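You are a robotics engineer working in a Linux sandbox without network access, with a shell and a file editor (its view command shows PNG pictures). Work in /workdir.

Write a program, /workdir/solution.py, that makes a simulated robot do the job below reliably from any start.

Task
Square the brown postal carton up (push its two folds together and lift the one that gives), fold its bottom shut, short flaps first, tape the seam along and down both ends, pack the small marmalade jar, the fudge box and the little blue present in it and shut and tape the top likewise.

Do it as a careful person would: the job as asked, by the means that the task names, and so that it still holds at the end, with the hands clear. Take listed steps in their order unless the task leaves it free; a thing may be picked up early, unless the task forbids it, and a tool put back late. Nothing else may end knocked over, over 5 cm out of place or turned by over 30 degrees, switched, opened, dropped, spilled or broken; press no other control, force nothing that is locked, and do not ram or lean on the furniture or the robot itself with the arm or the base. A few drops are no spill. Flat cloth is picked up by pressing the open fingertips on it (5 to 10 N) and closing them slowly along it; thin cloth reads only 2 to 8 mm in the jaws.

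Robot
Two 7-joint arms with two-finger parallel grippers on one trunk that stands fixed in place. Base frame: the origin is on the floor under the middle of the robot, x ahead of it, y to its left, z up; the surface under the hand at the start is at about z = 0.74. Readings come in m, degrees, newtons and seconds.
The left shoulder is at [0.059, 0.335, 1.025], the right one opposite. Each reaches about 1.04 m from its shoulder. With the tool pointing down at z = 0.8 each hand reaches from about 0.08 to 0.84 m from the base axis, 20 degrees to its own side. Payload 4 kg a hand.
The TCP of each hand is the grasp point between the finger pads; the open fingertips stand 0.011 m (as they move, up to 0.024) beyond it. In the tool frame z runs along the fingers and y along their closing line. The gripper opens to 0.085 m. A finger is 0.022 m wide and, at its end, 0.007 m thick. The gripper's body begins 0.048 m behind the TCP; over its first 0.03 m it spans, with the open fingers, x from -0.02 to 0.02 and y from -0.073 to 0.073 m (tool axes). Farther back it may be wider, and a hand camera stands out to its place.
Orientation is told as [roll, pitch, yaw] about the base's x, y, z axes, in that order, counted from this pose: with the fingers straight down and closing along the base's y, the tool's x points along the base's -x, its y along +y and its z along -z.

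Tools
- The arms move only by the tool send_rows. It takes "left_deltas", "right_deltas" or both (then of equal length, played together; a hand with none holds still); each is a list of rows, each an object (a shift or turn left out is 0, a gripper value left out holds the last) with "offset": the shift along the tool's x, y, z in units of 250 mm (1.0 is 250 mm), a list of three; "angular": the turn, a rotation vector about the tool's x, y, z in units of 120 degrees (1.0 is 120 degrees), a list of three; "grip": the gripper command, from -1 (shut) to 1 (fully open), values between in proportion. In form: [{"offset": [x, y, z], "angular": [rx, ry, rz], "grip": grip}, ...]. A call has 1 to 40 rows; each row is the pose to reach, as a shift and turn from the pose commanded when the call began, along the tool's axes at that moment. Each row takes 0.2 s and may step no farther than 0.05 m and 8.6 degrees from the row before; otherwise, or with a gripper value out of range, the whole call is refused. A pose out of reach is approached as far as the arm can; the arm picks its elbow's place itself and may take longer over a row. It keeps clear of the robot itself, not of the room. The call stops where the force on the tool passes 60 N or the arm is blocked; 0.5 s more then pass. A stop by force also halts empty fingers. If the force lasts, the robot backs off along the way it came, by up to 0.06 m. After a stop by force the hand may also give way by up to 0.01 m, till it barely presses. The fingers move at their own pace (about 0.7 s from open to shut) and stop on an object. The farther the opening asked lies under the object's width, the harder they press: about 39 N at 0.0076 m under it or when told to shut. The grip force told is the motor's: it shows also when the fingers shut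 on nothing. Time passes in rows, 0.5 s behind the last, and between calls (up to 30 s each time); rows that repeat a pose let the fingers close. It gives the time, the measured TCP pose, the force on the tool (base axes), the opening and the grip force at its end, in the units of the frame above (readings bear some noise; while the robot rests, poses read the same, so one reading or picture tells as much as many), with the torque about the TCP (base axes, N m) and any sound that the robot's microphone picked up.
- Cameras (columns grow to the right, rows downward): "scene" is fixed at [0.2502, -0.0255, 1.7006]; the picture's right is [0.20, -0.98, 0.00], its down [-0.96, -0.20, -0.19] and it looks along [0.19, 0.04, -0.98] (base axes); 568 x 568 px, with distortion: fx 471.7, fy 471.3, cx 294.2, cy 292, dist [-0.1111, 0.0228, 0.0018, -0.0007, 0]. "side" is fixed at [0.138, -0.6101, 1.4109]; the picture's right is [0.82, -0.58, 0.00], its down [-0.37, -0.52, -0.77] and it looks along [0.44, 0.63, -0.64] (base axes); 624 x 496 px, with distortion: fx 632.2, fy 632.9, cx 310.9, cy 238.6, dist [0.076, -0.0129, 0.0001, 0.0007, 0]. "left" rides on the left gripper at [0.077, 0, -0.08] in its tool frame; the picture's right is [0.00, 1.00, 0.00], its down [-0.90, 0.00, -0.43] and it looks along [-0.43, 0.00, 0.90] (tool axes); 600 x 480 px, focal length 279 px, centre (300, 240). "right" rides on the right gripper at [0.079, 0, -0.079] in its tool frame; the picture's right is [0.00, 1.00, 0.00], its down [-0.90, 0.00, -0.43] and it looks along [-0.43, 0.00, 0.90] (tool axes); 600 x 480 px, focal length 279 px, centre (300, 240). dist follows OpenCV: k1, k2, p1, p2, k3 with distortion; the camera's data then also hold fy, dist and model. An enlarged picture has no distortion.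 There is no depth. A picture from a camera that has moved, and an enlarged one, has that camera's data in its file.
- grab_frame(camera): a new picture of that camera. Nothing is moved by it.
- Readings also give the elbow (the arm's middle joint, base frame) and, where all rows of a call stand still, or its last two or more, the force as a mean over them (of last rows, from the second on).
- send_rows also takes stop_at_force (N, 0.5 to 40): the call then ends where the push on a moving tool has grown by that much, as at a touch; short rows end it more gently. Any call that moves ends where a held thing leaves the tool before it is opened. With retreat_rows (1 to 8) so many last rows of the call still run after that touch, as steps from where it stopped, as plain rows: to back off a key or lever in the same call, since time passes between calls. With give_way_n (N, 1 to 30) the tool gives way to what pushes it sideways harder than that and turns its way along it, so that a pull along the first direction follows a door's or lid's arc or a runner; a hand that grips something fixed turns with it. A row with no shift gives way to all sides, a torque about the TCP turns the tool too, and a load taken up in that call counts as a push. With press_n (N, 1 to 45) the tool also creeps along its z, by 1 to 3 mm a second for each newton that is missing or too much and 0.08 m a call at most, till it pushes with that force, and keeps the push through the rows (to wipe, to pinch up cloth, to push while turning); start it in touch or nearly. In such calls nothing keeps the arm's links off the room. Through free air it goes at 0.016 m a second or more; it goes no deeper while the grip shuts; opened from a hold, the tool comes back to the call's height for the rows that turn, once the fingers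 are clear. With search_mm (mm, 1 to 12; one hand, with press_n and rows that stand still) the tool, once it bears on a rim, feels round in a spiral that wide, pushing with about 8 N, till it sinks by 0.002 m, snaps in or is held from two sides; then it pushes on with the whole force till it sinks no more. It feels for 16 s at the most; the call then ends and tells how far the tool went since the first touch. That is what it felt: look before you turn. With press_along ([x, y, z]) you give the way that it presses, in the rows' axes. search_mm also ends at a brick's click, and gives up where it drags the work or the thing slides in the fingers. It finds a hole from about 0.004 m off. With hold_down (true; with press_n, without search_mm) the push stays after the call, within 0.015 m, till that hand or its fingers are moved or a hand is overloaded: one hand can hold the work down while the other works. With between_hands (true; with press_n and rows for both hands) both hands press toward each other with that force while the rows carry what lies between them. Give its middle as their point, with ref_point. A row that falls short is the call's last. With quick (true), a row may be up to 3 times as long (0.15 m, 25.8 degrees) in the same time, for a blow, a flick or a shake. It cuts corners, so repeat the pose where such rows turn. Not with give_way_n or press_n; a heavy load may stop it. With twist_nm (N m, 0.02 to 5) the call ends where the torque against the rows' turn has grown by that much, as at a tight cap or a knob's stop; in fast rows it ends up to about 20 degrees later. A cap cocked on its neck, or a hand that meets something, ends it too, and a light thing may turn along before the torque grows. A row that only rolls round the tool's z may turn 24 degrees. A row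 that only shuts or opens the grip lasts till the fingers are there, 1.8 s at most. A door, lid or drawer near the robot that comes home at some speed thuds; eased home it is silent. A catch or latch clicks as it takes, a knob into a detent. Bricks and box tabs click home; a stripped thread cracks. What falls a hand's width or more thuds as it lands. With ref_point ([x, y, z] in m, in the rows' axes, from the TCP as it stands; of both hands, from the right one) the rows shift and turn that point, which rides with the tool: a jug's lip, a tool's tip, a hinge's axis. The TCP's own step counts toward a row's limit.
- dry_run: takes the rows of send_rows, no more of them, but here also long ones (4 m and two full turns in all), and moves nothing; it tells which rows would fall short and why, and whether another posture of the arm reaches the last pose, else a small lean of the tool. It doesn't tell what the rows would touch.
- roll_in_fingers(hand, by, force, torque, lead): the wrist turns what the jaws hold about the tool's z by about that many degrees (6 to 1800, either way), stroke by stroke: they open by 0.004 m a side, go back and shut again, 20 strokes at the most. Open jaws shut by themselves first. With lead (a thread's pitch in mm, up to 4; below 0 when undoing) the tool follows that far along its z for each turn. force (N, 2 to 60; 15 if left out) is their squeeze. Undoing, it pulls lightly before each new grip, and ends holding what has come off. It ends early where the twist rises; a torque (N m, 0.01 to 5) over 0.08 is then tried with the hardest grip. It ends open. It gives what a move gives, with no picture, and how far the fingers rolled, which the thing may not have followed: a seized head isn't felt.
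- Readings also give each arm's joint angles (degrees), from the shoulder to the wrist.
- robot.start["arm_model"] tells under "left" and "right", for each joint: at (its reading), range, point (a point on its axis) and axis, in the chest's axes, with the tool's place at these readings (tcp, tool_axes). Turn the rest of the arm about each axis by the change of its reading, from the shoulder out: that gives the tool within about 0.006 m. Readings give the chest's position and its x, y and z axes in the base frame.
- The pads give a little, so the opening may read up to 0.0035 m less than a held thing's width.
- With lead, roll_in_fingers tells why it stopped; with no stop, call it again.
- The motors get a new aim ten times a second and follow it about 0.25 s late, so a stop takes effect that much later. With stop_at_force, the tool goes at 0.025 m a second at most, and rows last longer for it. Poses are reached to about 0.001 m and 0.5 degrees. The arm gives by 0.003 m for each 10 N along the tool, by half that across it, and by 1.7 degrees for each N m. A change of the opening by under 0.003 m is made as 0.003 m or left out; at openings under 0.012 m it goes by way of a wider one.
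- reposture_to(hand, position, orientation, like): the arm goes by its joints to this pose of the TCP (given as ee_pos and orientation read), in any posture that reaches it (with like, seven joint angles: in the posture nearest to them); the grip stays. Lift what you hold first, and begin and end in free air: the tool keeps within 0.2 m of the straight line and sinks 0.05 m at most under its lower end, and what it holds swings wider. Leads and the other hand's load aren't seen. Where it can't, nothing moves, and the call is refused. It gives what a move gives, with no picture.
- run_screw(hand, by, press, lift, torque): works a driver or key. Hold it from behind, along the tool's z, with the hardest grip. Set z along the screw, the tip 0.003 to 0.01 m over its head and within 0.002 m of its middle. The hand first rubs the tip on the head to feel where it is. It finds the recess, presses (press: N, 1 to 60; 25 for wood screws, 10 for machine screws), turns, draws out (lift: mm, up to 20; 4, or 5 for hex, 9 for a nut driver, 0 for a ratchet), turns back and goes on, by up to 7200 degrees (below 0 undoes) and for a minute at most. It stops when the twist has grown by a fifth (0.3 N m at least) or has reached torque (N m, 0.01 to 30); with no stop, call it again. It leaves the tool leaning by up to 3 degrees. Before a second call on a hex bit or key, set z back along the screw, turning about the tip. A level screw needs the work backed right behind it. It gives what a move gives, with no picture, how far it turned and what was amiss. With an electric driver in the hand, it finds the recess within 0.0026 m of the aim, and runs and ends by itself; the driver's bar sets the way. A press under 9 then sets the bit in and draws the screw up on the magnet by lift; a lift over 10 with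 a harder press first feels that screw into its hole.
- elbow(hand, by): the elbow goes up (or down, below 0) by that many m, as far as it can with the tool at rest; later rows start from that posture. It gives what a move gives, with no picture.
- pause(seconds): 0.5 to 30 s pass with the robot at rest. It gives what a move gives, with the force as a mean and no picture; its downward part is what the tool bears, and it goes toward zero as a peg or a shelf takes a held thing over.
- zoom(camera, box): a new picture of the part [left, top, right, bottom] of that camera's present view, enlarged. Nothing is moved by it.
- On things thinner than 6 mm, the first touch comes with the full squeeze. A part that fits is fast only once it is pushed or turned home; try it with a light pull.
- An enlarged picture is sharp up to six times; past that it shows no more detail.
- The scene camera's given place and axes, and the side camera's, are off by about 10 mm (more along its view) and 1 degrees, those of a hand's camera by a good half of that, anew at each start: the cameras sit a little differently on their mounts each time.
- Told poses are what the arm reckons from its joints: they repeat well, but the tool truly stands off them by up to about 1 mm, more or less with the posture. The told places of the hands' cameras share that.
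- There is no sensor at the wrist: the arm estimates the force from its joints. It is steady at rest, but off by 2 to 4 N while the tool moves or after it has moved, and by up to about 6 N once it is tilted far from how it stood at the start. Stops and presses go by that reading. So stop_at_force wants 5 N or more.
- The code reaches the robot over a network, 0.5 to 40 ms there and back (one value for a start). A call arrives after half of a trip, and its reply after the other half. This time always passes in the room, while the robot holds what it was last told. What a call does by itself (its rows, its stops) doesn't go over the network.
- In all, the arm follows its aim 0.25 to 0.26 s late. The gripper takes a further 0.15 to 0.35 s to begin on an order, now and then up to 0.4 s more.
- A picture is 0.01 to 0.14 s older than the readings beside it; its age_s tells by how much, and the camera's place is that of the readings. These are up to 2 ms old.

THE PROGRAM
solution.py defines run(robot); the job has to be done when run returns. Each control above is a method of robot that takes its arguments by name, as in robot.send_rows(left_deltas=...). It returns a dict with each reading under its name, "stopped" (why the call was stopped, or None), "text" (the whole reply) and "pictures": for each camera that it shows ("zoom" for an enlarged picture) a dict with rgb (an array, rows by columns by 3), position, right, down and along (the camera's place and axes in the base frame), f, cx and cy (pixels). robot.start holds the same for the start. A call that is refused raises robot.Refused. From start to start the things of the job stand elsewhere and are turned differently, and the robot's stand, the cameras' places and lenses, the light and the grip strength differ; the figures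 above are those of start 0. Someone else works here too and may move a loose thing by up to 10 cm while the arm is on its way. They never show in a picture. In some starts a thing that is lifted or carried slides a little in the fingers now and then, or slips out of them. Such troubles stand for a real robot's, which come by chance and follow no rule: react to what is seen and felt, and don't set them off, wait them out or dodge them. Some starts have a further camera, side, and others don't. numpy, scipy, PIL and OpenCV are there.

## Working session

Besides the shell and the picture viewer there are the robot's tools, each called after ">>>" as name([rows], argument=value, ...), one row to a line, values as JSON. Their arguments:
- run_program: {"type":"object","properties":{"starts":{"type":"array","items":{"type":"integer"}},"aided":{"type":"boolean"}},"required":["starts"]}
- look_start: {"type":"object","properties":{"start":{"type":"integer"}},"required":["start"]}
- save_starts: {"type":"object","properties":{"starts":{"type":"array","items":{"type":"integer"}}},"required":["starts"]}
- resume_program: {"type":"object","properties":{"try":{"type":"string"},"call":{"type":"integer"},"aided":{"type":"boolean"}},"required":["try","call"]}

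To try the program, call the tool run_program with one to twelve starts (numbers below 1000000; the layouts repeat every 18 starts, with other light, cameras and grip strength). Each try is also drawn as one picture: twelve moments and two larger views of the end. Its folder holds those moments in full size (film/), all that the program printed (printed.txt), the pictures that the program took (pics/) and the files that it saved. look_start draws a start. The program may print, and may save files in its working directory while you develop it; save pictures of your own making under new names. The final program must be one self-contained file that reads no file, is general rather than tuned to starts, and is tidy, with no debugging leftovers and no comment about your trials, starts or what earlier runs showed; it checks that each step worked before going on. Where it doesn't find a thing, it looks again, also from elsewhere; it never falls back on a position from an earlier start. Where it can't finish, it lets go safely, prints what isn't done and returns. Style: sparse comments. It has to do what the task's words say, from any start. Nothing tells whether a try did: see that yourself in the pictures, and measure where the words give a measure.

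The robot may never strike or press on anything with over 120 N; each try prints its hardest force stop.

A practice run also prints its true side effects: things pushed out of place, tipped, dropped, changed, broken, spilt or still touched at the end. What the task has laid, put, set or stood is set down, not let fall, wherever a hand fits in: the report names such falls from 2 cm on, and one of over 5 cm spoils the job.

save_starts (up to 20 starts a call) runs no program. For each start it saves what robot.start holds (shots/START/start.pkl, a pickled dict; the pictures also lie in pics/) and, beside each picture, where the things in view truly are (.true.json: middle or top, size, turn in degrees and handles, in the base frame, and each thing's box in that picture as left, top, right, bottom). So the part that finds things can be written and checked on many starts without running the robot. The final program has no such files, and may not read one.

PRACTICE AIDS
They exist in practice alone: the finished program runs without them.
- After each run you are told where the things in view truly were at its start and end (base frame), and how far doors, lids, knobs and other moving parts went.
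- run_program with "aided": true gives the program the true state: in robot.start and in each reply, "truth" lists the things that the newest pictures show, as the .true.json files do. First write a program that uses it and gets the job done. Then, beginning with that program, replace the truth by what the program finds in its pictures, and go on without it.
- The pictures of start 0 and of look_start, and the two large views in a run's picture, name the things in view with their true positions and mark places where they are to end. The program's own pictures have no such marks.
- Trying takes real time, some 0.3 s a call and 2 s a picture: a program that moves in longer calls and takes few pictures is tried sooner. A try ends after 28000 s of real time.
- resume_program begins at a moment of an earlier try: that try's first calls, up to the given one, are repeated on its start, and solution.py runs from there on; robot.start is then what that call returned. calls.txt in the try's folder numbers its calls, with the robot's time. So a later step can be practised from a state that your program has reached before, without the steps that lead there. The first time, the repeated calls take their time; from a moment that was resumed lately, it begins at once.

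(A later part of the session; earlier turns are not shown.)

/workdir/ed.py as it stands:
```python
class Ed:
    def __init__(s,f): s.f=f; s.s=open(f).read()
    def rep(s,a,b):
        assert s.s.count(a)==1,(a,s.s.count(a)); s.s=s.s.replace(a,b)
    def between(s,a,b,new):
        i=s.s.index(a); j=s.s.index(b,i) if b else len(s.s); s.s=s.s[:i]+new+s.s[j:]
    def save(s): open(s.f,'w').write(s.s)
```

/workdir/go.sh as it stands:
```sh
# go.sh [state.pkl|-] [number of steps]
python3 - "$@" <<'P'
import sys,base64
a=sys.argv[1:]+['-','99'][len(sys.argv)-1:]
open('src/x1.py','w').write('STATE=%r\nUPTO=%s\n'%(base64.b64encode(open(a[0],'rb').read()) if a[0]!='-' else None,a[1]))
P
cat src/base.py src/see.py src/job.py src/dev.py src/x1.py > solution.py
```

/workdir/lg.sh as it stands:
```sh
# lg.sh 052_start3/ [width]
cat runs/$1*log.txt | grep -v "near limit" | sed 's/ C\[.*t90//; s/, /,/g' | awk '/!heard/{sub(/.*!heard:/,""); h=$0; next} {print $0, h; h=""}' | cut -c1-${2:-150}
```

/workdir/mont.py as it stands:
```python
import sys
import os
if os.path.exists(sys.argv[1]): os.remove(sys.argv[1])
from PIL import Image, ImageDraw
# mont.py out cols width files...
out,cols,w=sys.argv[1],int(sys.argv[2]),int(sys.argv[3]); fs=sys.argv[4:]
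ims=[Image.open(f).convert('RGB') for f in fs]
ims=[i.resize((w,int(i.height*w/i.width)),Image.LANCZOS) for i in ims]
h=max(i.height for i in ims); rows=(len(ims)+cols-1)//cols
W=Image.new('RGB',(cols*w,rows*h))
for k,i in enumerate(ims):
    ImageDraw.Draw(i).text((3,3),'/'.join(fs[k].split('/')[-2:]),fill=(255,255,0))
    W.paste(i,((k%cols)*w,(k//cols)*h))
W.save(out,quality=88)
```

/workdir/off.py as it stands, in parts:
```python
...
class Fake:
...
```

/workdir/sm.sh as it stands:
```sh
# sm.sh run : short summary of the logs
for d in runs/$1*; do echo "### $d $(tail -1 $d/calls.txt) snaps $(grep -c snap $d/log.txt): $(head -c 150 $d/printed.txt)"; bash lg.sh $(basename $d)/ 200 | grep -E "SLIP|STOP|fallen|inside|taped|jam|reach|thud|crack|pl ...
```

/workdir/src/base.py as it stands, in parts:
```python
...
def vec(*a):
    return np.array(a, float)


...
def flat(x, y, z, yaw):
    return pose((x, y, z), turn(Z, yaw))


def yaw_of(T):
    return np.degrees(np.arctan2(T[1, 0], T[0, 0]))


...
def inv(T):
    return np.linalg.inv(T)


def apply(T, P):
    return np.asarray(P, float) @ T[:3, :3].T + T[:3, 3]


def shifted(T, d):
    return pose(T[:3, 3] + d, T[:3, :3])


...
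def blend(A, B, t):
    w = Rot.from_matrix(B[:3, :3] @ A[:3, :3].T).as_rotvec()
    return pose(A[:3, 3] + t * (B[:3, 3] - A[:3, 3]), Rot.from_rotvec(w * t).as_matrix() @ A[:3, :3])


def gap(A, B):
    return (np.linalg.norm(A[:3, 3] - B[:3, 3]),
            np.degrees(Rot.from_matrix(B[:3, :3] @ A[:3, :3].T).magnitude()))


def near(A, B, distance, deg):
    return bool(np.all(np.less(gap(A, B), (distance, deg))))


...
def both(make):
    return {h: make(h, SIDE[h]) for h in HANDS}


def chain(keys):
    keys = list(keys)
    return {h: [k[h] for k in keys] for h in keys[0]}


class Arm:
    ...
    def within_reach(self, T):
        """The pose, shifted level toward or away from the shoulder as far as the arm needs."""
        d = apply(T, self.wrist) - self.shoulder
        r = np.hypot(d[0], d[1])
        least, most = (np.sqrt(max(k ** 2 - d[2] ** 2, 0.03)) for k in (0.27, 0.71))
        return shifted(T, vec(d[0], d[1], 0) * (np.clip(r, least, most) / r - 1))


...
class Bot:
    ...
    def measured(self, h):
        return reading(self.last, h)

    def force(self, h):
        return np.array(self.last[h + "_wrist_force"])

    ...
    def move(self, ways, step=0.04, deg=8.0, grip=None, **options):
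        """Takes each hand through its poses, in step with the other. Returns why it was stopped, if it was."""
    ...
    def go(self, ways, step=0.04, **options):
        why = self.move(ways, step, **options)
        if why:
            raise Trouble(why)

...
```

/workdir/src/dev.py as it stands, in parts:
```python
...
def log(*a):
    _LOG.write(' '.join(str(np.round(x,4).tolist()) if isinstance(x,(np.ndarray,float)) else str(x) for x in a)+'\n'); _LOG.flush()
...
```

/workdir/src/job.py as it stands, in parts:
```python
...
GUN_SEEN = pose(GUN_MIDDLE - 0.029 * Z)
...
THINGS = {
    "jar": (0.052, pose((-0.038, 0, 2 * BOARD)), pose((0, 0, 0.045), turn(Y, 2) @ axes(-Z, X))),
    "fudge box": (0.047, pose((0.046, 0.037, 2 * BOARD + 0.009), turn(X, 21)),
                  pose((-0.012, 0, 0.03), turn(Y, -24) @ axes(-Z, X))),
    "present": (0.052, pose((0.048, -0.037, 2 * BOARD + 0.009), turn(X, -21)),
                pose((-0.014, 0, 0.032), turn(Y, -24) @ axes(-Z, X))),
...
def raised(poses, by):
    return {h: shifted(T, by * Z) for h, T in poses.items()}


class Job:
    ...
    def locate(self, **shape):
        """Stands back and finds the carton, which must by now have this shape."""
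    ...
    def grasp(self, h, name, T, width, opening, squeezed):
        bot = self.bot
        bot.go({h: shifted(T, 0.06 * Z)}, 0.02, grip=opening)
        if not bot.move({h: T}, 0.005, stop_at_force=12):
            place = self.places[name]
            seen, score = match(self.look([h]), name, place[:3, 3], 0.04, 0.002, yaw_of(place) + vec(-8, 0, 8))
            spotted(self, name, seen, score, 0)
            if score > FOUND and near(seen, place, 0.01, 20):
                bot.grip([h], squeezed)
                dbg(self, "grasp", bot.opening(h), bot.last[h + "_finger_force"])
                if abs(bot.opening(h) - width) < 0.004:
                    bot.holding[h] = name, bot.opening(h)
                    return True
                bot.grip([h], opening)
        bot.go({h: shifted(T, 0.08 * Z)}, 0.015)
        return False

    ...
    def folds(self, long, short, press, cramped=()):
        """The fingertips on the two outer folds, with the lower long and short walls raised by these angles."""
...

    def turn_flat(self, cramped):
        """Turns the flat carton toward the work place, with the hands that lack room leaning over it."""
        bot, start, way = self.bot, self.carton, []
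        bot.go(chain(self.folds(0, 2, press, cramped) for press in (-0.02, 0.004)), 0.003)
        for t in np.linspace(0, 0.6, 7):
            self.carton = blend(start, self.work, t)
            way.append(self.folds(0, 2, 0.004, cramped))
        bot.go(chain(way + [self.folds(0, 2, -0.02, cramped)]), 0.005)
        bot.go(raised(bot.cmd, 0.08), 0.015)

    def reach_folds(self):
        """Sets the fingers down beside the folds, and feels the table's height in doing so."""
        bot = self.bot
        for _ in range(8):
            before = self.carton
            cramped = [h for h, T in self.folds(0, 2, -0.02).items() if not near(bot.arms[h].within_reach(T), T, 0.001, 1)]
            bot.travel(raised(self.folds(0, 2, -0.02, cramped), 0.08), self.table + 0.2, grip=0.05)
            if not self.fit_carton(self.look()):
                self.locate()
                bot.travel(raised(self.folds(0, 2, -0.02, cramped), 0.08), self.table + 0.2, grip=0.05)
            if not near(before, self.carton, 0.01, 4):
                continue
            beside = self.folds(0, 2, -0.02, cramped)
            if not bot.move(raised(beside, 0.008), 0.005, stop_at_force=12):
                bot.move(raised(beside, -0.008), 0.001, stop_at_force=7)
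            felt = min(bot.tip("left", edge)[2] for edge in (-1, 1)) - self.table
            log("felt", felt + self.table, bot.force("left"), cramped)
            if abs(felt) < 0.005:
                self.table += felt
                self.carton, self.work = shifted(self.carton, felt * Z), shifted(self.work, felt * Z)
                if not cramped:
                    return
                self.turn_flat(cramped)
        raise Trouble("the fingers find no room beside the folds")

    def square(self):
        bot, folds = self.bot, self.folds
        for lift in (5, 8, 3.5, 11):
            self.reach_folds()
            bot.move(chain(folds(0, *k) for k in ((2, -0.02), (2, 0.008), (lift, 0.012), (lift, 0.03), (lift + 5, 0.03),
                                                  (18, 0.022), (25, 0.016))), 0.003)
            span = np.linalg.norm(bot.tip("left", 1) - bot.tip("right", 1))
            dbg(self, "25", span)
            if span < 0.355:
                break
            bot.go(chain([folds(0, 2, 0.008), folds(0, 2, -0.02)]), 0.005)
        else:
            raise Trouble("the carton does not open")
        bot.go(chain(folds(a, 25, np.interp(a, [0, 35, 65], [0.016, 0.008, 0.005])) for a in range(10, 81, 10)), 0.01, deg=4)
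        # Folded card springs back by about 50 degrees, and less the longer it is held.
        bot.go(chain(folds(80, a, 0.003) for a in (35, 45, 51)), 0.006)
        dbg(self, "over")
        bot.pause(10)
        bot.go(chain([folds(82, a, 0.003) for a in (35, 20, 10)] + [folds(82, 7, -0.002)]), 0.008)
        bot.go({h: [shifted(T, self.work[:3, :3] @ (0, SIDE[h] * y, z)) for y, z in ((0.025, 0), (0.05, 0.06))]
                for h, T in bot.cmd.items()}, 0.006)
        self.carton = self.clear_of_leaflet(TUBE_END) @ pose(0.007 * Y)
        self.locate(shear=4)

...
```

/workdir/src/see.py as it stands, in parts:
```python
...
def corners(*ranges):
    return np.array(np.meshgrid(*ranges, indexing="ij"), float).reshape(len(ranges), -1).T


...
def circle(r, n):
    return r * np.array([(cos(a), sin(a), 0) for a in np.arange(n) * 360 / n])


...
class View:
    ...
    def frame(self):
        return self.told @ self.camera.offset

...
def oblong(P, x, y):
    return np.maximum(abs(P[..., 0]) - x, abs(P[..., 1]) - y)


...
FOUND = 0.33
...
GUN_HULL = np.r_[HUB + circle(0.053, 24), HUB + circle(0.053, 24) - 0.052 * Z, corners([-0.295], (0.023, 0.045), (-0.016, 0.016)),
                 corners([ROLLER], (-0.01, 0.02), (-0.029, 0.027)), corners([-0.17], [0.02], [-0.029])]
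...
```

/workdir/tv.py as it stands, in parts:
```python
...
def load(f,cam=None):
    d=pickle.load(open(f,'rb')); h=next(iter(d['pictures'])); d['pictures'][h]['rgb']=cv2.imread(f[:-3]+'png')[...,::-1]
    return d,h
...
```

```bash
cd /workdir; bash sm.sh 063 | cut -c1-900;  bash lg.sh 063_start16/ 170; grep -h -E "^#[0-9]+ 25 " runs/0[56]*/log.txt | sed 's/ C\[.*t9[0-9]//; s/, /,/g' | cut -c1-80 | tail -16; python3 mont.py v/a.jpg 4 380 runs/063_start16/film/0[3-8]*.png runs/063_start16/g01[45]*.png
```

```text
### runs/063_start14 304 737.8 s grab_frame snaps 2: The carton is packed, and taped shut at the bottom and the top.
taped [1.0,1.0,1.0,1.0] |#147 placed 0.001 |inside jar [-0.037,-0.001,-0.0] 0.239 0.923 |#166 placed -0.001 |inside fudge box [0.046,0.029,-0.0] 1.703 0.625 |#185 placed 0.0 |inside present [0.046,-0.035,-0.0] -1.901 0.699 |inside jar [-0.037,-0.000,-0.0] 0.300 0.916 |inside jar [-0.008,-0.002,-0.0] 0.359 0.909 | #264 STOP row 3 (left hand): the held thing left the tool; the commanded p |taped [0.995,1.0,0.906,1.0] |
### runs/063_start15 289 713.3 s grab_frame snaps 2: The carton is packed, and taped shut at the bottom and the top.
taped [1.0,1.0,1.0,1.0] |#144 placed -0.000 |inside jar [-0.036,-0.001,-0.0] -0.441 0.904 |#164 placed -0.000 |inside fudge box [0.048,0.032,-0.0] 0.198 0.666 |#184 placed 0.000 |inside present [0.047,-0.035,-0.0] -1.976 0.501 |inside jar [-0.035,-0.000,-0.0] 0.190 0.901 |inside jar [-0.008,-0.002,-0.0] 0.210 0.910 | #254 STOP row 3 (left hand): the held thing left the tool; the commanded p |taped [1.0,1.0,1.0,1.0] |
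### runs/063_start16 38 78.4 s send_rows snaps 0: Stopped: the carton does not look as it should. Not done: square the carton, turn it bottom up, fold the bottom, tape the bottom, turn it upright, pac
 #27 fit [0.409,-0.149] [-4.1,7.0,0.0] 0.06 err [-59.4 76.7] yaw -94.0 shear 88 | #30 fit [0.467,-0.301] [-2.8,14.7,5.4] 0.24 err [ -1. -75.3] yaw -94.0 shear 88 | #35 fit [0.482,-0.221] [-10.7,21.7,0.9] 0.07 err [13. 4.9] yaw -94.0 shear 88 |
### runs/063_start17 293 702.0 s grab_frame snaps 2: The carton is packed, and taped shut at the bottom and the top.
 #15 fit [0.583,-0.225] [19.0,88.0,0.0] 0.64 err [-0.6 -0.3] yaw -71.0 shear 88 | #80 STOP row 3 (left hand): the held thing left the tool; the commanded p |taped [1.0,1.0,1.0,1.0] |#144 placed -0.001 |inside jar [-0.039,-0.001,-0.0] 0.448 0.860 |#162 placed -0.001 |inside fudge box [0.044,0.031,-0.0] -0.081 0.659 |#188 placed -0.000 |inside present [0.043,-0.033,-0.0] -2.259 0.563 |inside jar [-0.039,-0.000,-0.0] -0.481 0.857 |inside jar [-0.008,-0.001,-0.0] -0.482 0.867 | #258 STOP row 3 (left hand): the held thing left the tool; the commanded p |taped [1.0,1.0,1.0,1.0] |
== find the things #2 0.0 
survey 0.8701 [0.4658,-0.1863,0.7389,-3.6857,-0.0003,0.0003,0.0003,-0.3684,0.0555,-0.4792,0.0005,-0.0002,0.0006,-0.2804,0.0987,-0.0441] 
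leaflet [0.716,-0.114,-1.0] 0.80658287 
work [0.435,-0.175] 0.0 
== square the carton #13 16.8 
  #16 fit [0.466,-0.187] [-3.8,88.1,0.0] 0.71 err [ 2.  -0.8] yaw -94.0 shear 88  
   #18  STOP row 6 (right hand): the force on the tool changed by as much as  
felt 0.7416 [-1.0,1.1,0.5] [] 
#19 25 0.3357 C[0.468,-0.127,0.742] y-94.0 t0 bw=178 FL[0,1,3] FR[-1,-1,0] 
#21 over  C[0.468,-0.127,0.742] y-94.0 t0 bw=178 FL[2,0,0] FR[0,-1,0] 
  #27 fit [0.409,-0.149] [-4.1,7.0,0.0] 0.06 err [-59.4  76.7] yaw -94.0 shear 88  
  #30 fit [0.467,-0.301] [-2.8,14.7,5.4] 0.24 err [ -1.  -75.3] yaw -94.0 shear 88  
  #35 fit [0.482,-0.221] [-10.7,21.7,0.9] 0.07 err [13.   4.9] yaw -94.0 shear 88  
#19 25 0.3514 C[0.428,-0.193,0.742] y-92.0 t0 bw=155 FL[4,11,-2] FR[1,-12,2]
#18 25 0.3511 C[0.46,-0.114,0.742] y-82.0 t0 bw=155 FL[-3,13,2] FR[0,-12,3]
#17 25 0.351 C[0.518,-0.191,0.742] y-88.0 t0 bw=155 FL[2,10,2] FR[1,-10,4]
#19 25 0.3513 C[0.521,-0.215,0.742] y-90.0 t0 bw=155 FL[1,11,3] FR[1,-12,3]
#18 25 0.3517 C[0.365,-0.077,0.742] y-86.0 t0 bw=155 FL[0,15,3] FR[2,-14,3]
#18 25 0.3508 C[0.35,-0.152,0.742] y-55.0 t0 bw=155 FL[-8,9,4] FR[7,-7,2]
#19 25 0.3511 C[0.335,-0.222,0.742] y-95.0 t0 bw=155 FL[3,14,4] FR[1,-14,4]
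#19 25 0.3513 C[0.385,-0.186,0.742] y-104.0 t0 bw=155 FL[4,14,2] FR[-3,-12,1]
#18 25 0.351 C[0.459,-0.113,0.742] y-82.0 t0 bw=155 FL[-2,11,2] FR[0,-13,-1]
#17 25 0.3514 C[0.453,-0.156,0.742] y-80.0 t0 bw=155 FL[-3,14,4] FR[3,-12,1]
#26 25 0.3519 bw=155 FL[3,15,1] FR[-2,-15,3]
#19 25 0.3515 C[0.333,-0.22,0.742] y-95.0 t0 bw=155 FL[3,14,5] FR[-1,-14,4]
#20 25 0.3509 C[0.363,-0.259,0.742] y-60.0 t0 bw=154 FL[-6,14,6] FR[5,-12,1]
#19 25 0.3511 C[0.354,-0.077,0.742] y-52.0 t0 bw=155 FL[-6,8,2] FR[7,-10,1]
#19 25 0.3357 C[0.468,-0.127,0.742] y-94.0 t0 bw=178 FL[0,1,3] FR[-1,-1,0]
#18 25 0.3516 C[0.563,-0.156,0.742] y-72.0 t0 bw=154 FL[-2,8,2] FR[5,-10,2]
```

View /workdir/v/a.jpg

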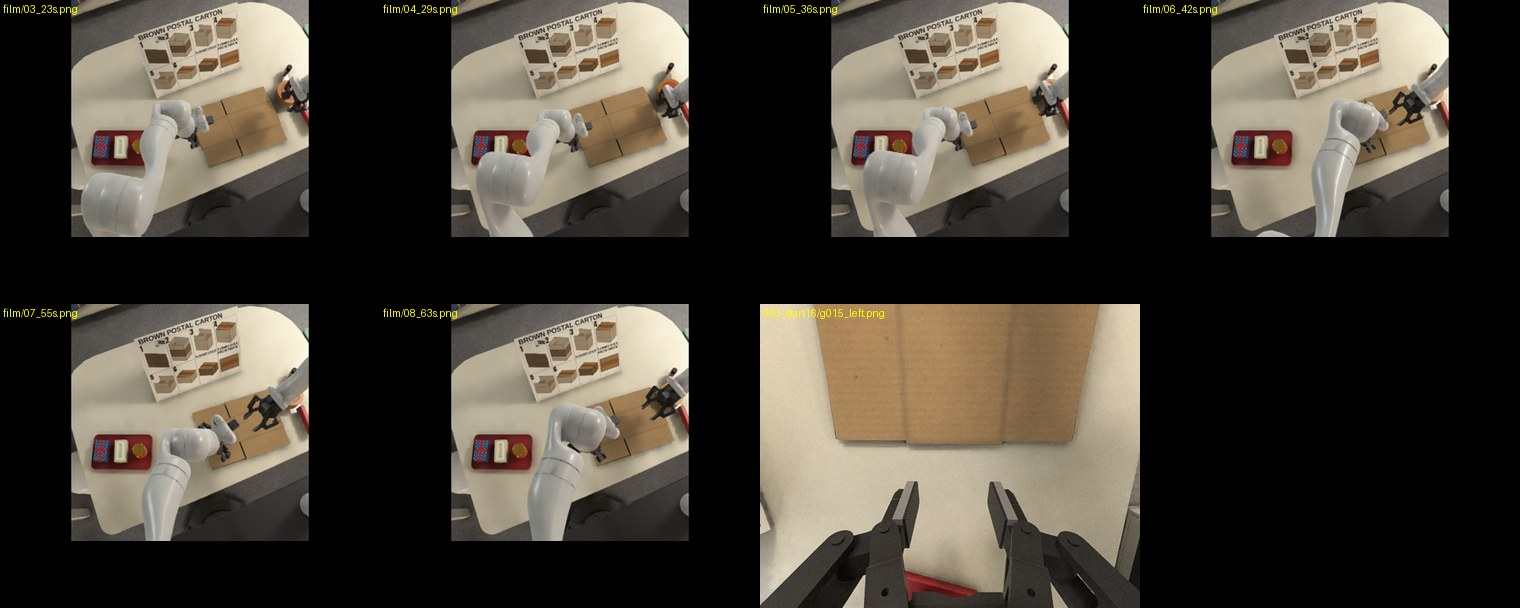

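```bash
cd /workdir && grep -h "^felt" runs/0[56]*/log.txt | awk '{printf "%s/%s ",$2,$5}'; echo; python3 - <<'P'
from ed import Ed
e=Ed('src/job.py')
e.rep("""                bot.move(raised(beside, -0.008), 0.001, stop_at_force=7)
""","""                for depth in (0.002, 0.004, 0.006):
                    bot.go({"left": shifted(beside["left"], -depth * Z)}, 0.002)
                    if (bot.measured("left") - bot.cmd["left"])[2, 3] > 0.0012:
                        break
""")
e.rep("""log("felt", felt + self.table, bot.force("left"), cramped)""","""log("felt", felt + self.table, bot.force("left"), cramped, (bot.measured("left") - bot.cmd["left"])[2, 3])""")
e.rep("""            if span < 0.355:
                break
            bot.go(chain([folds(0, 2, 0.008), folds(0, 2, -0.02)]), 0.005)
""","""            if 0.344 < span < 0.355:
                break
            bot.go(chain([folds(0, 8, 0.004), folds(0, 8, -0.02)]), 0.005)
            bot.go(raised(bot.cmd, 0.08), 0.015)
            self.locate()
""")
e.save()
P
sed -n '/def square/,/self.locate(shear=4)/p' src/job.py | head -3; sh go.sh - 2
```

```text
0.74/4.0] 0.7397/-0.1] 0.739/0.7] 0.7396/-0.1] 0.739/1.5] 0.7393/-0.3] 0.7397/-0.2] 0.7394/2.0] 0.7397/0.6] 0.7401/0.5] 0.7394/0.8] 0.7396/1.2] 0.7396/3.3] 0.7392/1.4] 0.7396/1.7] 0.7398/1.8] 0.7394/0.4] 0.7394/1.5] 0.7397/1.8] 0.7398/3.3] 0.7397/0.6] 0.7416/0.5] 0.7398/-1.2] 
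    def square(self):
        bot, folds = self.bot, self.folds
        for lift in (5, 8, 3.5, 11):
```

>>> run_program(starts=[16], aided=true)

```text
start 16: the program ran to its end; ended at 121 s after 54 calls; force stops 0; side effects: none; picture: runs/064_start16/film.png
truly, at the start (base frame, m): brown postal carton middle [0.469, -0.112, 0.742], turned -94.0 degrees; small marmalade jar middle [0.526, 0.227, 0.772], turned 158.0 degrees; brown postal carton inside top [0.419, -0.109, 0.818], turned -94.0 degrees; fudge box middle [0.557, 0.301, 0.76], turned 161.0 degrees; little blue present middle [0.587, 0.375, 0.762], turned 156.0 degrees; brown postal carton front top flap middle [0.563, -0.118, 0.742], turned to 0.0 degrees (shut 90.0, open 0.0); brown postal carton back top flap middle [0.553, -0.268, 0.751], turned to 0.0 degrees (shut 90.0, open 0.0); brown postal carton left top flap middle [0.561, -0.088, 0.748], turned to 0.0 degrees (shut 90.0, open 0.0); brown postal carton back wall middle [0.459, -0.261, 0.751], turned to 178.0 degrees (shut 90.0, open 0.0); brown postal carton left wall middle [0.471, -0.082, 0.748], turned to 2.0 degrees (shut 90.0, open 0.0); red present tray middle [0.557, 0.301, 0.746], turned 158.0 degrees; brown postal carton right top flap middle [0.547, -0.297, 0.744], turned to -0.0 degrees (shut 90.0, open 0.0); brown postal carton front bottom flap middle [0.375, -0.106, 0.742], turned to 0.0 degrees (shut 90.0, open 0.0); brown postal carton left bottom flap middle [0.381, -0.076, 0.748], turned to 0.0 degrees (shut 90.0, open 0.0); brown postal carton back bottom flap middle [0.365, -0.255, 0.751], turned to 0.0 degrees (shut 90.0, open 0.0); carton leaflet middle [0.81, -0.12, 0.873], turned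 -90.0 degrees
truly, at the end (base frame, m): brown postal carton middle [0.417, -0.09, 0.848], turned -78.0 degrees; small marmalade jar middle [0.526, 0.227, 0.772], turned 158.0 degrees; brown postal carton inside top [0.384, -0.175, 0.855], turned -78.0 degrees; fudge box middle [0.557, 0.301, 0.76], turned 161.0 degrees; little blue present middle [0.587, 0.375, 0.762], turned 156.0 degrees; brown postal carton left top flap middle [0.518, -0.137, 0.955], turned to 0.0 degrees (shut 90.0, open 0.0); brown postal carton left wall middle [0.43, -0.155, 0.955], turned to 84.6 degrees (shut 90.0, open 0.0); brown postal carton front top flap middle [0.508, -0.07, 0.848], turned to 0.0 degrees (shut 90.0, open 0.0); brown postal carton left bottom flap middle [0.342, -0.174, 0.955], turned to 0.0 degrees (shut 90.0, open 0.0); brown postal carton back bottom flap middle [0.356, -0.259, 0.848], turned to 0.0 degrees (shut 90.0, open 0.0); brown postal carton back wall middle [0.448, -0.24, 0.848], turned to 95.4 degrees (shut 90.0, open 0.0); brown postal carton front bottom flap middle [0.325, -0.109, 0.848], turned to 0.0 degrees (shut 90.0, open 0.0); brown postal carton back top flap middle [0.54, -0.221, 0.848], turned to 0.0 degrees (shut 90.0, open 0.0); red tape gun middle [0.477, -0.503, 0.769], turned -6.0 degrees; brown postal carton right top flap middle [0.522, -0.156, 0.742], turned to 0.0 degrees (shut 90.0, open 0.0); brown postal carton right bottom flap middle [0.346, -0.193, 0.742], turned to 0.0 degrees (shut 90.0, open 0.0)
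truly, parts that move: brown postal carton front top flap turns from 90 (shut) to 0 (open) degrees: 0 at the start, 0 to 0 on the way, 0 at the end; brown postal carton back top flap turns from 90 (shut) to 0 (open) degrees: 0 at the start, 0 to 0 on the way, 0 at the end; brown postal carton left top flap turns from 90 (shut) to 0 (open) degrees: 0 at the start, 0 to 0 on the way, 0 at the end; brown postal carton back wall turns from 90 (shut) to 0 (open) degrees: 178 at the start, 46.4 to 178 on the way, 95.4 at the end; brown postal carton left wall turns from 90 (shut) to 0 (open) degrees: 2 at the start, 2 to 133.6 on the way, 84.6 at the end; brown postal carton right top flap turns from 90 (shut) to 0 (open) degrees: -0 at the start, -0 to -0 on the way, 0 at the end; brown postal carton front bottom flap turns from 90 (shut) to 0 (open) degrees: 0 at the start, 0 to 0 on the way, 0 at the end; brown postal carton left bottom flap turns from 90 (shut) to 0 (open) degrees: 0 at the start, 0 to 0 on the way, 0 at the end
The carton is packed, and taped shut at the bottom and the top.
```

```bash
cd /workdir; bash lg.sh 064_start16/ 170 | tail -n +5; python3 - <<'P'
import pickle,glob
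for f in sorted(glob.glob('runs/064_start16/g*right.pkl')):
    t=[(t['centre'],t['yaw']) for t in pickle.load(open(f,'rb'))['truth'] if 'gun' in t['name']]
    if t: print(f[-14:-10],t,end=' ')
P
```

```text
== square the carton #13 16.7 
  #16 fit [0.466,-0.187] [-3.8,88.2,0.0] 0.71 err [ 1.9 -0.8] yaw -94.0 shear 88  
felt 0.7394 [-1.3,1.2,6.4] [] 0.0031 
#19 25 0.3364 C[0.468,-0.128,0.742] y-93.0 t0 bw=178 FL[1,1,2] FR[-1,-1,-1] 
  #24 fit [0.465,-0.202] [-3.4,88.1,0.0] 0.98 err [1.6 0.6] yaw -93.0 shear 88  
  #27 fit [0.465,-0.203] [-3.6,88.3,0.0] 0.70 err [ 1.8 -1. ] yaw -93.0 shear 88  
felt 0.7395 [-1.3,1.2,6.7] [] 0.0028 
#30 25 0.3352 C[0.467,-0.143,0.742] y-94.0 t0 bw=178 FL[2,0,1] FR[-1,-2,-1] 
  #36 fit [0.464,-0.218] [-3.4,88.2,0.0] 0.98 err [1.7 0.4] yaw -94.0 shear 88  
  #39 fit [0.464,-0.219] [-3.7,88.4,0.0] 0.72 err [ 1.7 -1.1] yaw -94.0 shear 88  
   #40  STOP row 15 (right hand): the force on the tool changed by as much as 
felt 0.7512 [2.0,0.0,0.3] [] 0.0 
  #43 fit [0.464,-0.219] [-3.8,88.3,-0.0] 0.72 err [ 1.6 -0.8] yaw -94.0 shear 88  
felt 0.7398 [-1.7,0.4,5.4] [] 0.0029 
#46 25 0.3512 C[0.469,-0.144,0.742] y-94.0 t0 bw=155 FL[3,10,1] FR[-3,-11,2] 
#48 over  C[0.415,-0.085,0.847] y-73.0 t80 bw=46 FL[-1,1,0] FR[0,-2,0] 
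  #54 fit [0.434,-0.164] [12.0,5.6,0.1] 0.97 err [1.4 1.1] yaw -78.0 shear 5  
g005 [([0.47, -0.459, 0.769], 0.0)] g008 [([0.47, -0.459, 0.769], 0.0)] g013 [([0.47, -0.459, 0.769], 0.0)] g016 [([0.47, -0.459, 0.769], 0.0)] g024 [([0.473, -0.47, 0.769], -1.0)] g027 [([0.473, -0.47, 0.769], -1.0)] g036 [([0.476, -0.483, 0.769], -6.0)] g039 [([0.476, -0.483, 0.769], -6.0)] g043 [([0.477, -0.499, 0.769], -5.0)] g054 [([0.477, -0.503, 0.769], -6.0)] 
```

```bash
cd /workdir; python3 - <<'P'
from ed import Ed
e=Ed('src/job.py')
e.between("    def turn_flat","    def reach_folds",'''    def lack(self, F):
        """How much room each hand would lack, from its shoulder or the other things, beside a flat carton on this frame."""
        things = np.vstack([apply(self.places["gun"] @ inv(GUN_SEEN), GUN_HULL),
                            *(apply(self.places[name], circle(0.05, 12)) for name in THINGS)])
        hands = {h: F @ inv(self.carton) @ T for h, T in self.folds(0, 2, -0.02).items()}
        return both(lambda h, s: max(gap(self.bot.arms[h].within_reach(hands[h]), hands[h])[0],
                                     -oblong(apply(inv(F), things) - 0.2 * s * Y, 0.06, 0.035).min()))

    def roomy_place(self):
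        def cost(D):
            lack = sum(sum(self.lack(shifted(F @ D, d)).values()) for d in circle(0.008, 4))
            return 20 * lack + gap(D, np.eye(4)) @ vec(1, 0.002)

        F = blend(self.carton, self.work, 0.6)
        shifts = corners((-0.02, 0, 0.02), np.arange(-0.06, 0.061, 0.01), (-10, 0, 10))
        return F @ min((flat(x, y, 0, yaw) for x, y, yaw in shifts), key=cost)

    def slide_flat(self, goal, cramped):
        """Slides the flat carton by its folds, with the hands that lack room leaning over it."""
        bot, start, way = self.bot, self.carton, []
        bot.go(chain(self.folds(0, 2, press, cramped) for press in (-0.02, 0.004)), 0.003)
        for t in np.linspace(0, 1, 7):
            self.carton = blend(start, goal, t)
            way.append(self.folds(0, 2, 0.004, cramped))
        bot.go(chain(way + [self.folds(0, 2, -0.02, cramped)]), 0.005)
        bot.go(raised(bot.cmd, 0.08), 0.015)

''')
e.rep("""            cramped = [h for h, T in self.folds(0, 2, -0.02).items() if not near(bot.arms[h].within_reach(T), T, 0.001, 1)]
""","""            cramped = [h for h, lack in self.lack(before).items() if lack > 0.001 and slides < 2]
""")
e.rep("""        bot = self.bot
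        for _ in range(8):
            before""","""        bot, slides = self.bot, 0
        for _ in range(8):
            before""")
e.rep("""                self.turn_flat(cramped)
""","""                self.slide_flat(self.roomy_place(), cramped)
                slides += 1
""")
e.save()
P
cat off.py | head -20
```

```text
# offline job
import pickle,json,glob
for f in ('base','see','job'): exec(open('src/%s.py'%f).read())
def log(*a): print(*[np.round(x,4).tolist() if isinstance(x,(np.ndarray,float)) else x for x in a])
class Fake:
    def __init__(s,n): s.start=pickle.load(open('shots/%d/start.pkl'%n,'rb'))
    def grab_frame(s,camera): return s.start
def truths(s):
    T={}
    for f in glob.glob(f'shots/{s}/pics/*.true.json'):
        d=json.load(open(f))
        for t in (d if isinstance(d,list) else d.get('things',d.get('truth'))): T[t['name']]=t
    return T
```

```bash
cd /workdir && cat > t1.py <<'P'
exec(open('off.py').read())
seen=set()
for f in sorted(glob.glob('runs/0[56]*/state*.pkl'),reverse=True):
    name,d=pickle.load(open(f,'rb')); s=int(f.split('start')[1].split('/')[0])
    if name!='square the carton' or s in seen: continue
    seen.add(s); j=Job(Fake(s)); d.pop('cams'); j.__dict__.update(d); L=j.lack(j.carton)
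    if max(L.values())>.001:
        G=j.roomy_place(); print(s,j.carton[:2,3].round(3),round(yaw_of(j.carton)),{h:round(float(v),3) for h,v in L.items()},G[:2,3].round(3),round(yaw_of(G)),sum(j.lack(G).values()))
print(sorted(seen))
P
python3 t1.py; sh go.sh
```

```text
16 [ 0.466 -0.186] -4 {'left': 0.0, 'right': 0.02} [ 0.444 -0.15 ] 6 0.0
0 [ 0.401 -0.123] -35 {'left': 0.0, 'right': 0.078} [ 0.422 -0.154] -7 0.0
[0, 1, 2, 3, 4, 5, 6, 7, 8, 9, 10, 11, 12, 13, 14, 15, 16, 17]
```

>>> run_program(starts=[16], aided=true)

```text
start 16: the program ran to its end; ended at 245 s after 109 calls; force stops 0; side effects: none; picture: runs/065_start16/film.png
truly, at the start (base frame, m): brown postal carton middle [0.469, -0.112, 0.742], turned -94.0 degrees; small marmalade jar middle [0.526, 0.227, 0.772], turned 158.0 degrees; brown postal carton inside top [0.419, -0.109, 0.818], turned -94.0 degrees; fudge box middle [0.557, 0.301, 0.76], turned 161.0 degrees; little blue present middle [0.587, 0.375, 0.762], turned 156.0 degrees; brown postal carton front top flap middle [0.563, -0.118, 0.742], turned to 0.0 degrees (shut 90.0, open 0.0); brown postal carton back top flap middle [0.553, -0.268, 0.751], turned to 0.0 degrees (shut 90.0, open 0.0); brown postal carton left top flap middle [0.561, -0.088, 0.748], turned to 0.0 degrees (shut 90.0, open 0.0); brown postal carton back wall middle [0.459, -0.261, 0.751], turned to 178.0 degrees (shut 90.0, open 0.0); brown postal carton left wall middle [0.471, -0.082, 0.748], turned to 2.0 degrees (shut 90.0, open 0.0); red present tray middle [0.557, 0.301, 0.746], turned 158.0 degrees; brown postal carton right top flap middle [0.547, -0.297, 0.744], turned to -0.0 degrees (shut 90.0, open 0.0); brown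 postal carton front bottom flap middle [0.375, -0.106, 0.742], turned to 0.0 degrees (shut 90.0, open 0.0); brown postal carton left bottom flap middle [0.381, -0.076, 0.748], turned to 0.0 degrees (shut 90.0, open 0.0); brown postal carton back bottom flap middle [0.365, -0.255, 0.751], turned to 0.0 degrees (shut 90.0, open 0.0); carton leaflet middle [0.81, -0.12, 0.873], turned -90.0 degrees
truly, at the end (base frame, m): brown postal carton middle [0.408, -0.096, 0.871], turned -170.0 degrees; small marmalade jar middle [0.526, 0.227, 0.772], turned 158.0 degrees; fudge box middle [0.557, 0.301, 0.76], turned 161.0 degrees; little blue present middle [0.587, 0.375, 0.762], turned 156.0 degrees; brown postal carton front bottom flap middle [0.414, -0.126, 0.95], turned to 53.2 degrees (shut 90.0, open 0.0); brown postal carton back bottom flap middle [0.428, -0.218, 0.95], turned to 52.6 degrees (shut 90.0, open 0.0); brown postal carton back wall middle [0.433, -0.247, 0.871], turned to 90.4 degrees (shut 90.0, open 0.0); brown postal carton left bottom flap middle [0.489, -0.16, 0.925], turned to 87.4 degrees (shut 90.0, open 0.0); brown postal carton right bottom flap middle [0.353, -0.183, 0.925], turned to 87.4 degrees (shut 90.0, open 0.0); brown postal carton left wall middle [0.526, -0.154, 0.871], turned to 89.6 degrees (shut 90.0, open 0.0); brown postal carton right wall middle [0.316, -0.19, 0.871], turned to 89.6 degrees (shut 90.0, open 0.0); red tape gun middle [0.47, -0.459, 0.769], turned 0.0 degrees; brown postal carton front top flap middle [0.409, -0.097, 0.778], turned to 1.2 degrees (shut 90.0, open 0.0); brown postal carton back top flap middle [0.433, -0.247, 0.778], turned to 0.6 degrees (shut 90.0, open 0.0); brown postal carton left top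 flap middle [0.526, -0.154, 0.782], turned to 0.0 degrees (shut 90.0, open 0.0); brown postal carton right top flap middle [0.316, -0.189, 0.782], turned to 0.0 degrees (shut 90.0, open 0.0)
truly, parts that move: brown postal carton front top flap turns from 90 (shut) to 0 (open) degrees: 0 at the start, 0 to 1.2 on the way, 1.2 at the end; brown postal carton back top flap turns from 90 (shut) to 0 (open) degrees: 0 at the start, 0 to 1.2 on the way, 0.6 at the end; brown postal carton left top flap turns from 90 (shut) to 0 (open) degrees: 0 at the start, 0 to 0 on the way, 0 at the end; brown postal carton back wall turns from 90 (shut) to 0 (open) degrees: 178 at the start, 47.3 to 178 on the way, 90.4 at the end; brown postal carton left wall turns from 90 (shut) to 0 (open) degrees: 2 at the start, 2 to 132.7 on the way, 89.6 at the end; brown postal carton right top flap turns from 90 (shut) to 0 (open) degrees: -0 at the start, -0 to -0 on the way, 0 at the end; brown postal carton front bottom flap turns from 90 (shut) to 0 (open) degrees: 0 at the start, 0 to 90.3 on the way, 53.2 at the end; brown postal carton left bottom flap turns from 90 (shut) to 0 (open) degrees: 0 at the start, 0 to 139.7 on the way, 87.4 at the end
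Stopped: the tape gun could not be lifted. Not done: tape the bottom, turn it upright, pack the jar, pack the fudge box, pack the present, fold the top, tape the top.
```

```bash
cd /workdir; bash lg.sh 065_start16/ 170 | sed -n '/tape the bottom/,$p' | head -8; f=$(grep "spot gun" runs/065_start16/log.txt | sed -n 2p | awk '{printf "%03d", substr($1,2)}'); python3 mont.py v/a.jpg 2 500 runs/065_start16/g${f}_right.png runs/059_start13/g064_right.png; grep -h "spot gun" runs/06[23]*/log.txt | grep "ease 0" | sed 's/.*score //' | cut -c1-4 | tr '\n' ' '
```

```text
== tape the bottom #65 166.9 
#69 hold   FL[3,-1,8] FR[0,0,0] 
  #71 spot gun [0.449,-0.476] 1 score 0.82 ease 52 err [ 1.6 -0.2] 1 
  #74 spot gun [0.449,-0.477] 1 score 0.33 ease 0 err [ 1.6 -1.2] 1 
  #77 spot gun [0.449,-0.477] 1 score 0.81 ease 52 err [ 1.6 -0.7] 1 
  #80 spot gun [0.448,-0.478] 1 score 0.32 ease 0 err [ 0.9 -2. ] 1 
  #83 spot gun [0.449,-0.477] 1 score 0.82 ease 52 err [ 1.6 -0.7] 1 
  #86 spot gun [0.449,-0.478] 1 score 0.33 ease 0 err [ 1.6 -1.7] 1 
0.41 0.43 0.46 0.45 0.48 0.49 0.43 0.43 0.46 0.47 
```

View /workdir/v/a.jpg

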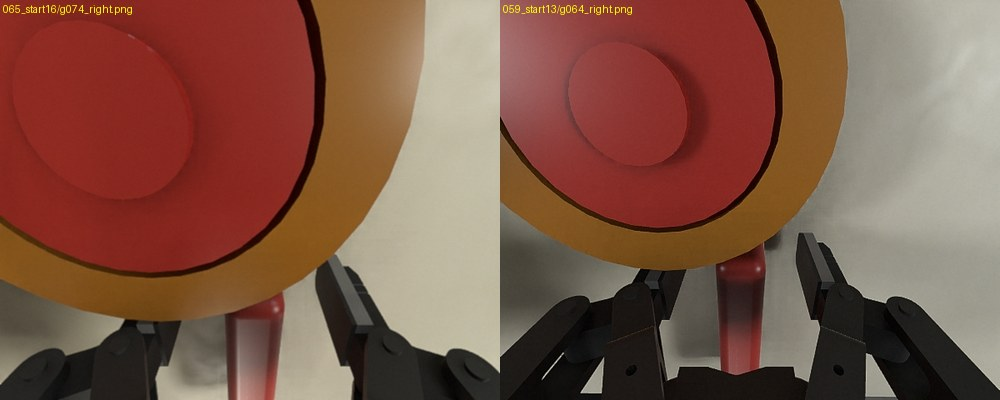

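```bash
cd /workdir && python3 - <<'P'
from ed import Ed
e=Ed('src/job.py')
e.rep("if score > FOUND and near(seen, place, 0.01, 20):","if score > FOUND / 2 and near(seen, place, 0.01, 20):")
e.save()
P
sh go.sh
```

```text
(no output)
```

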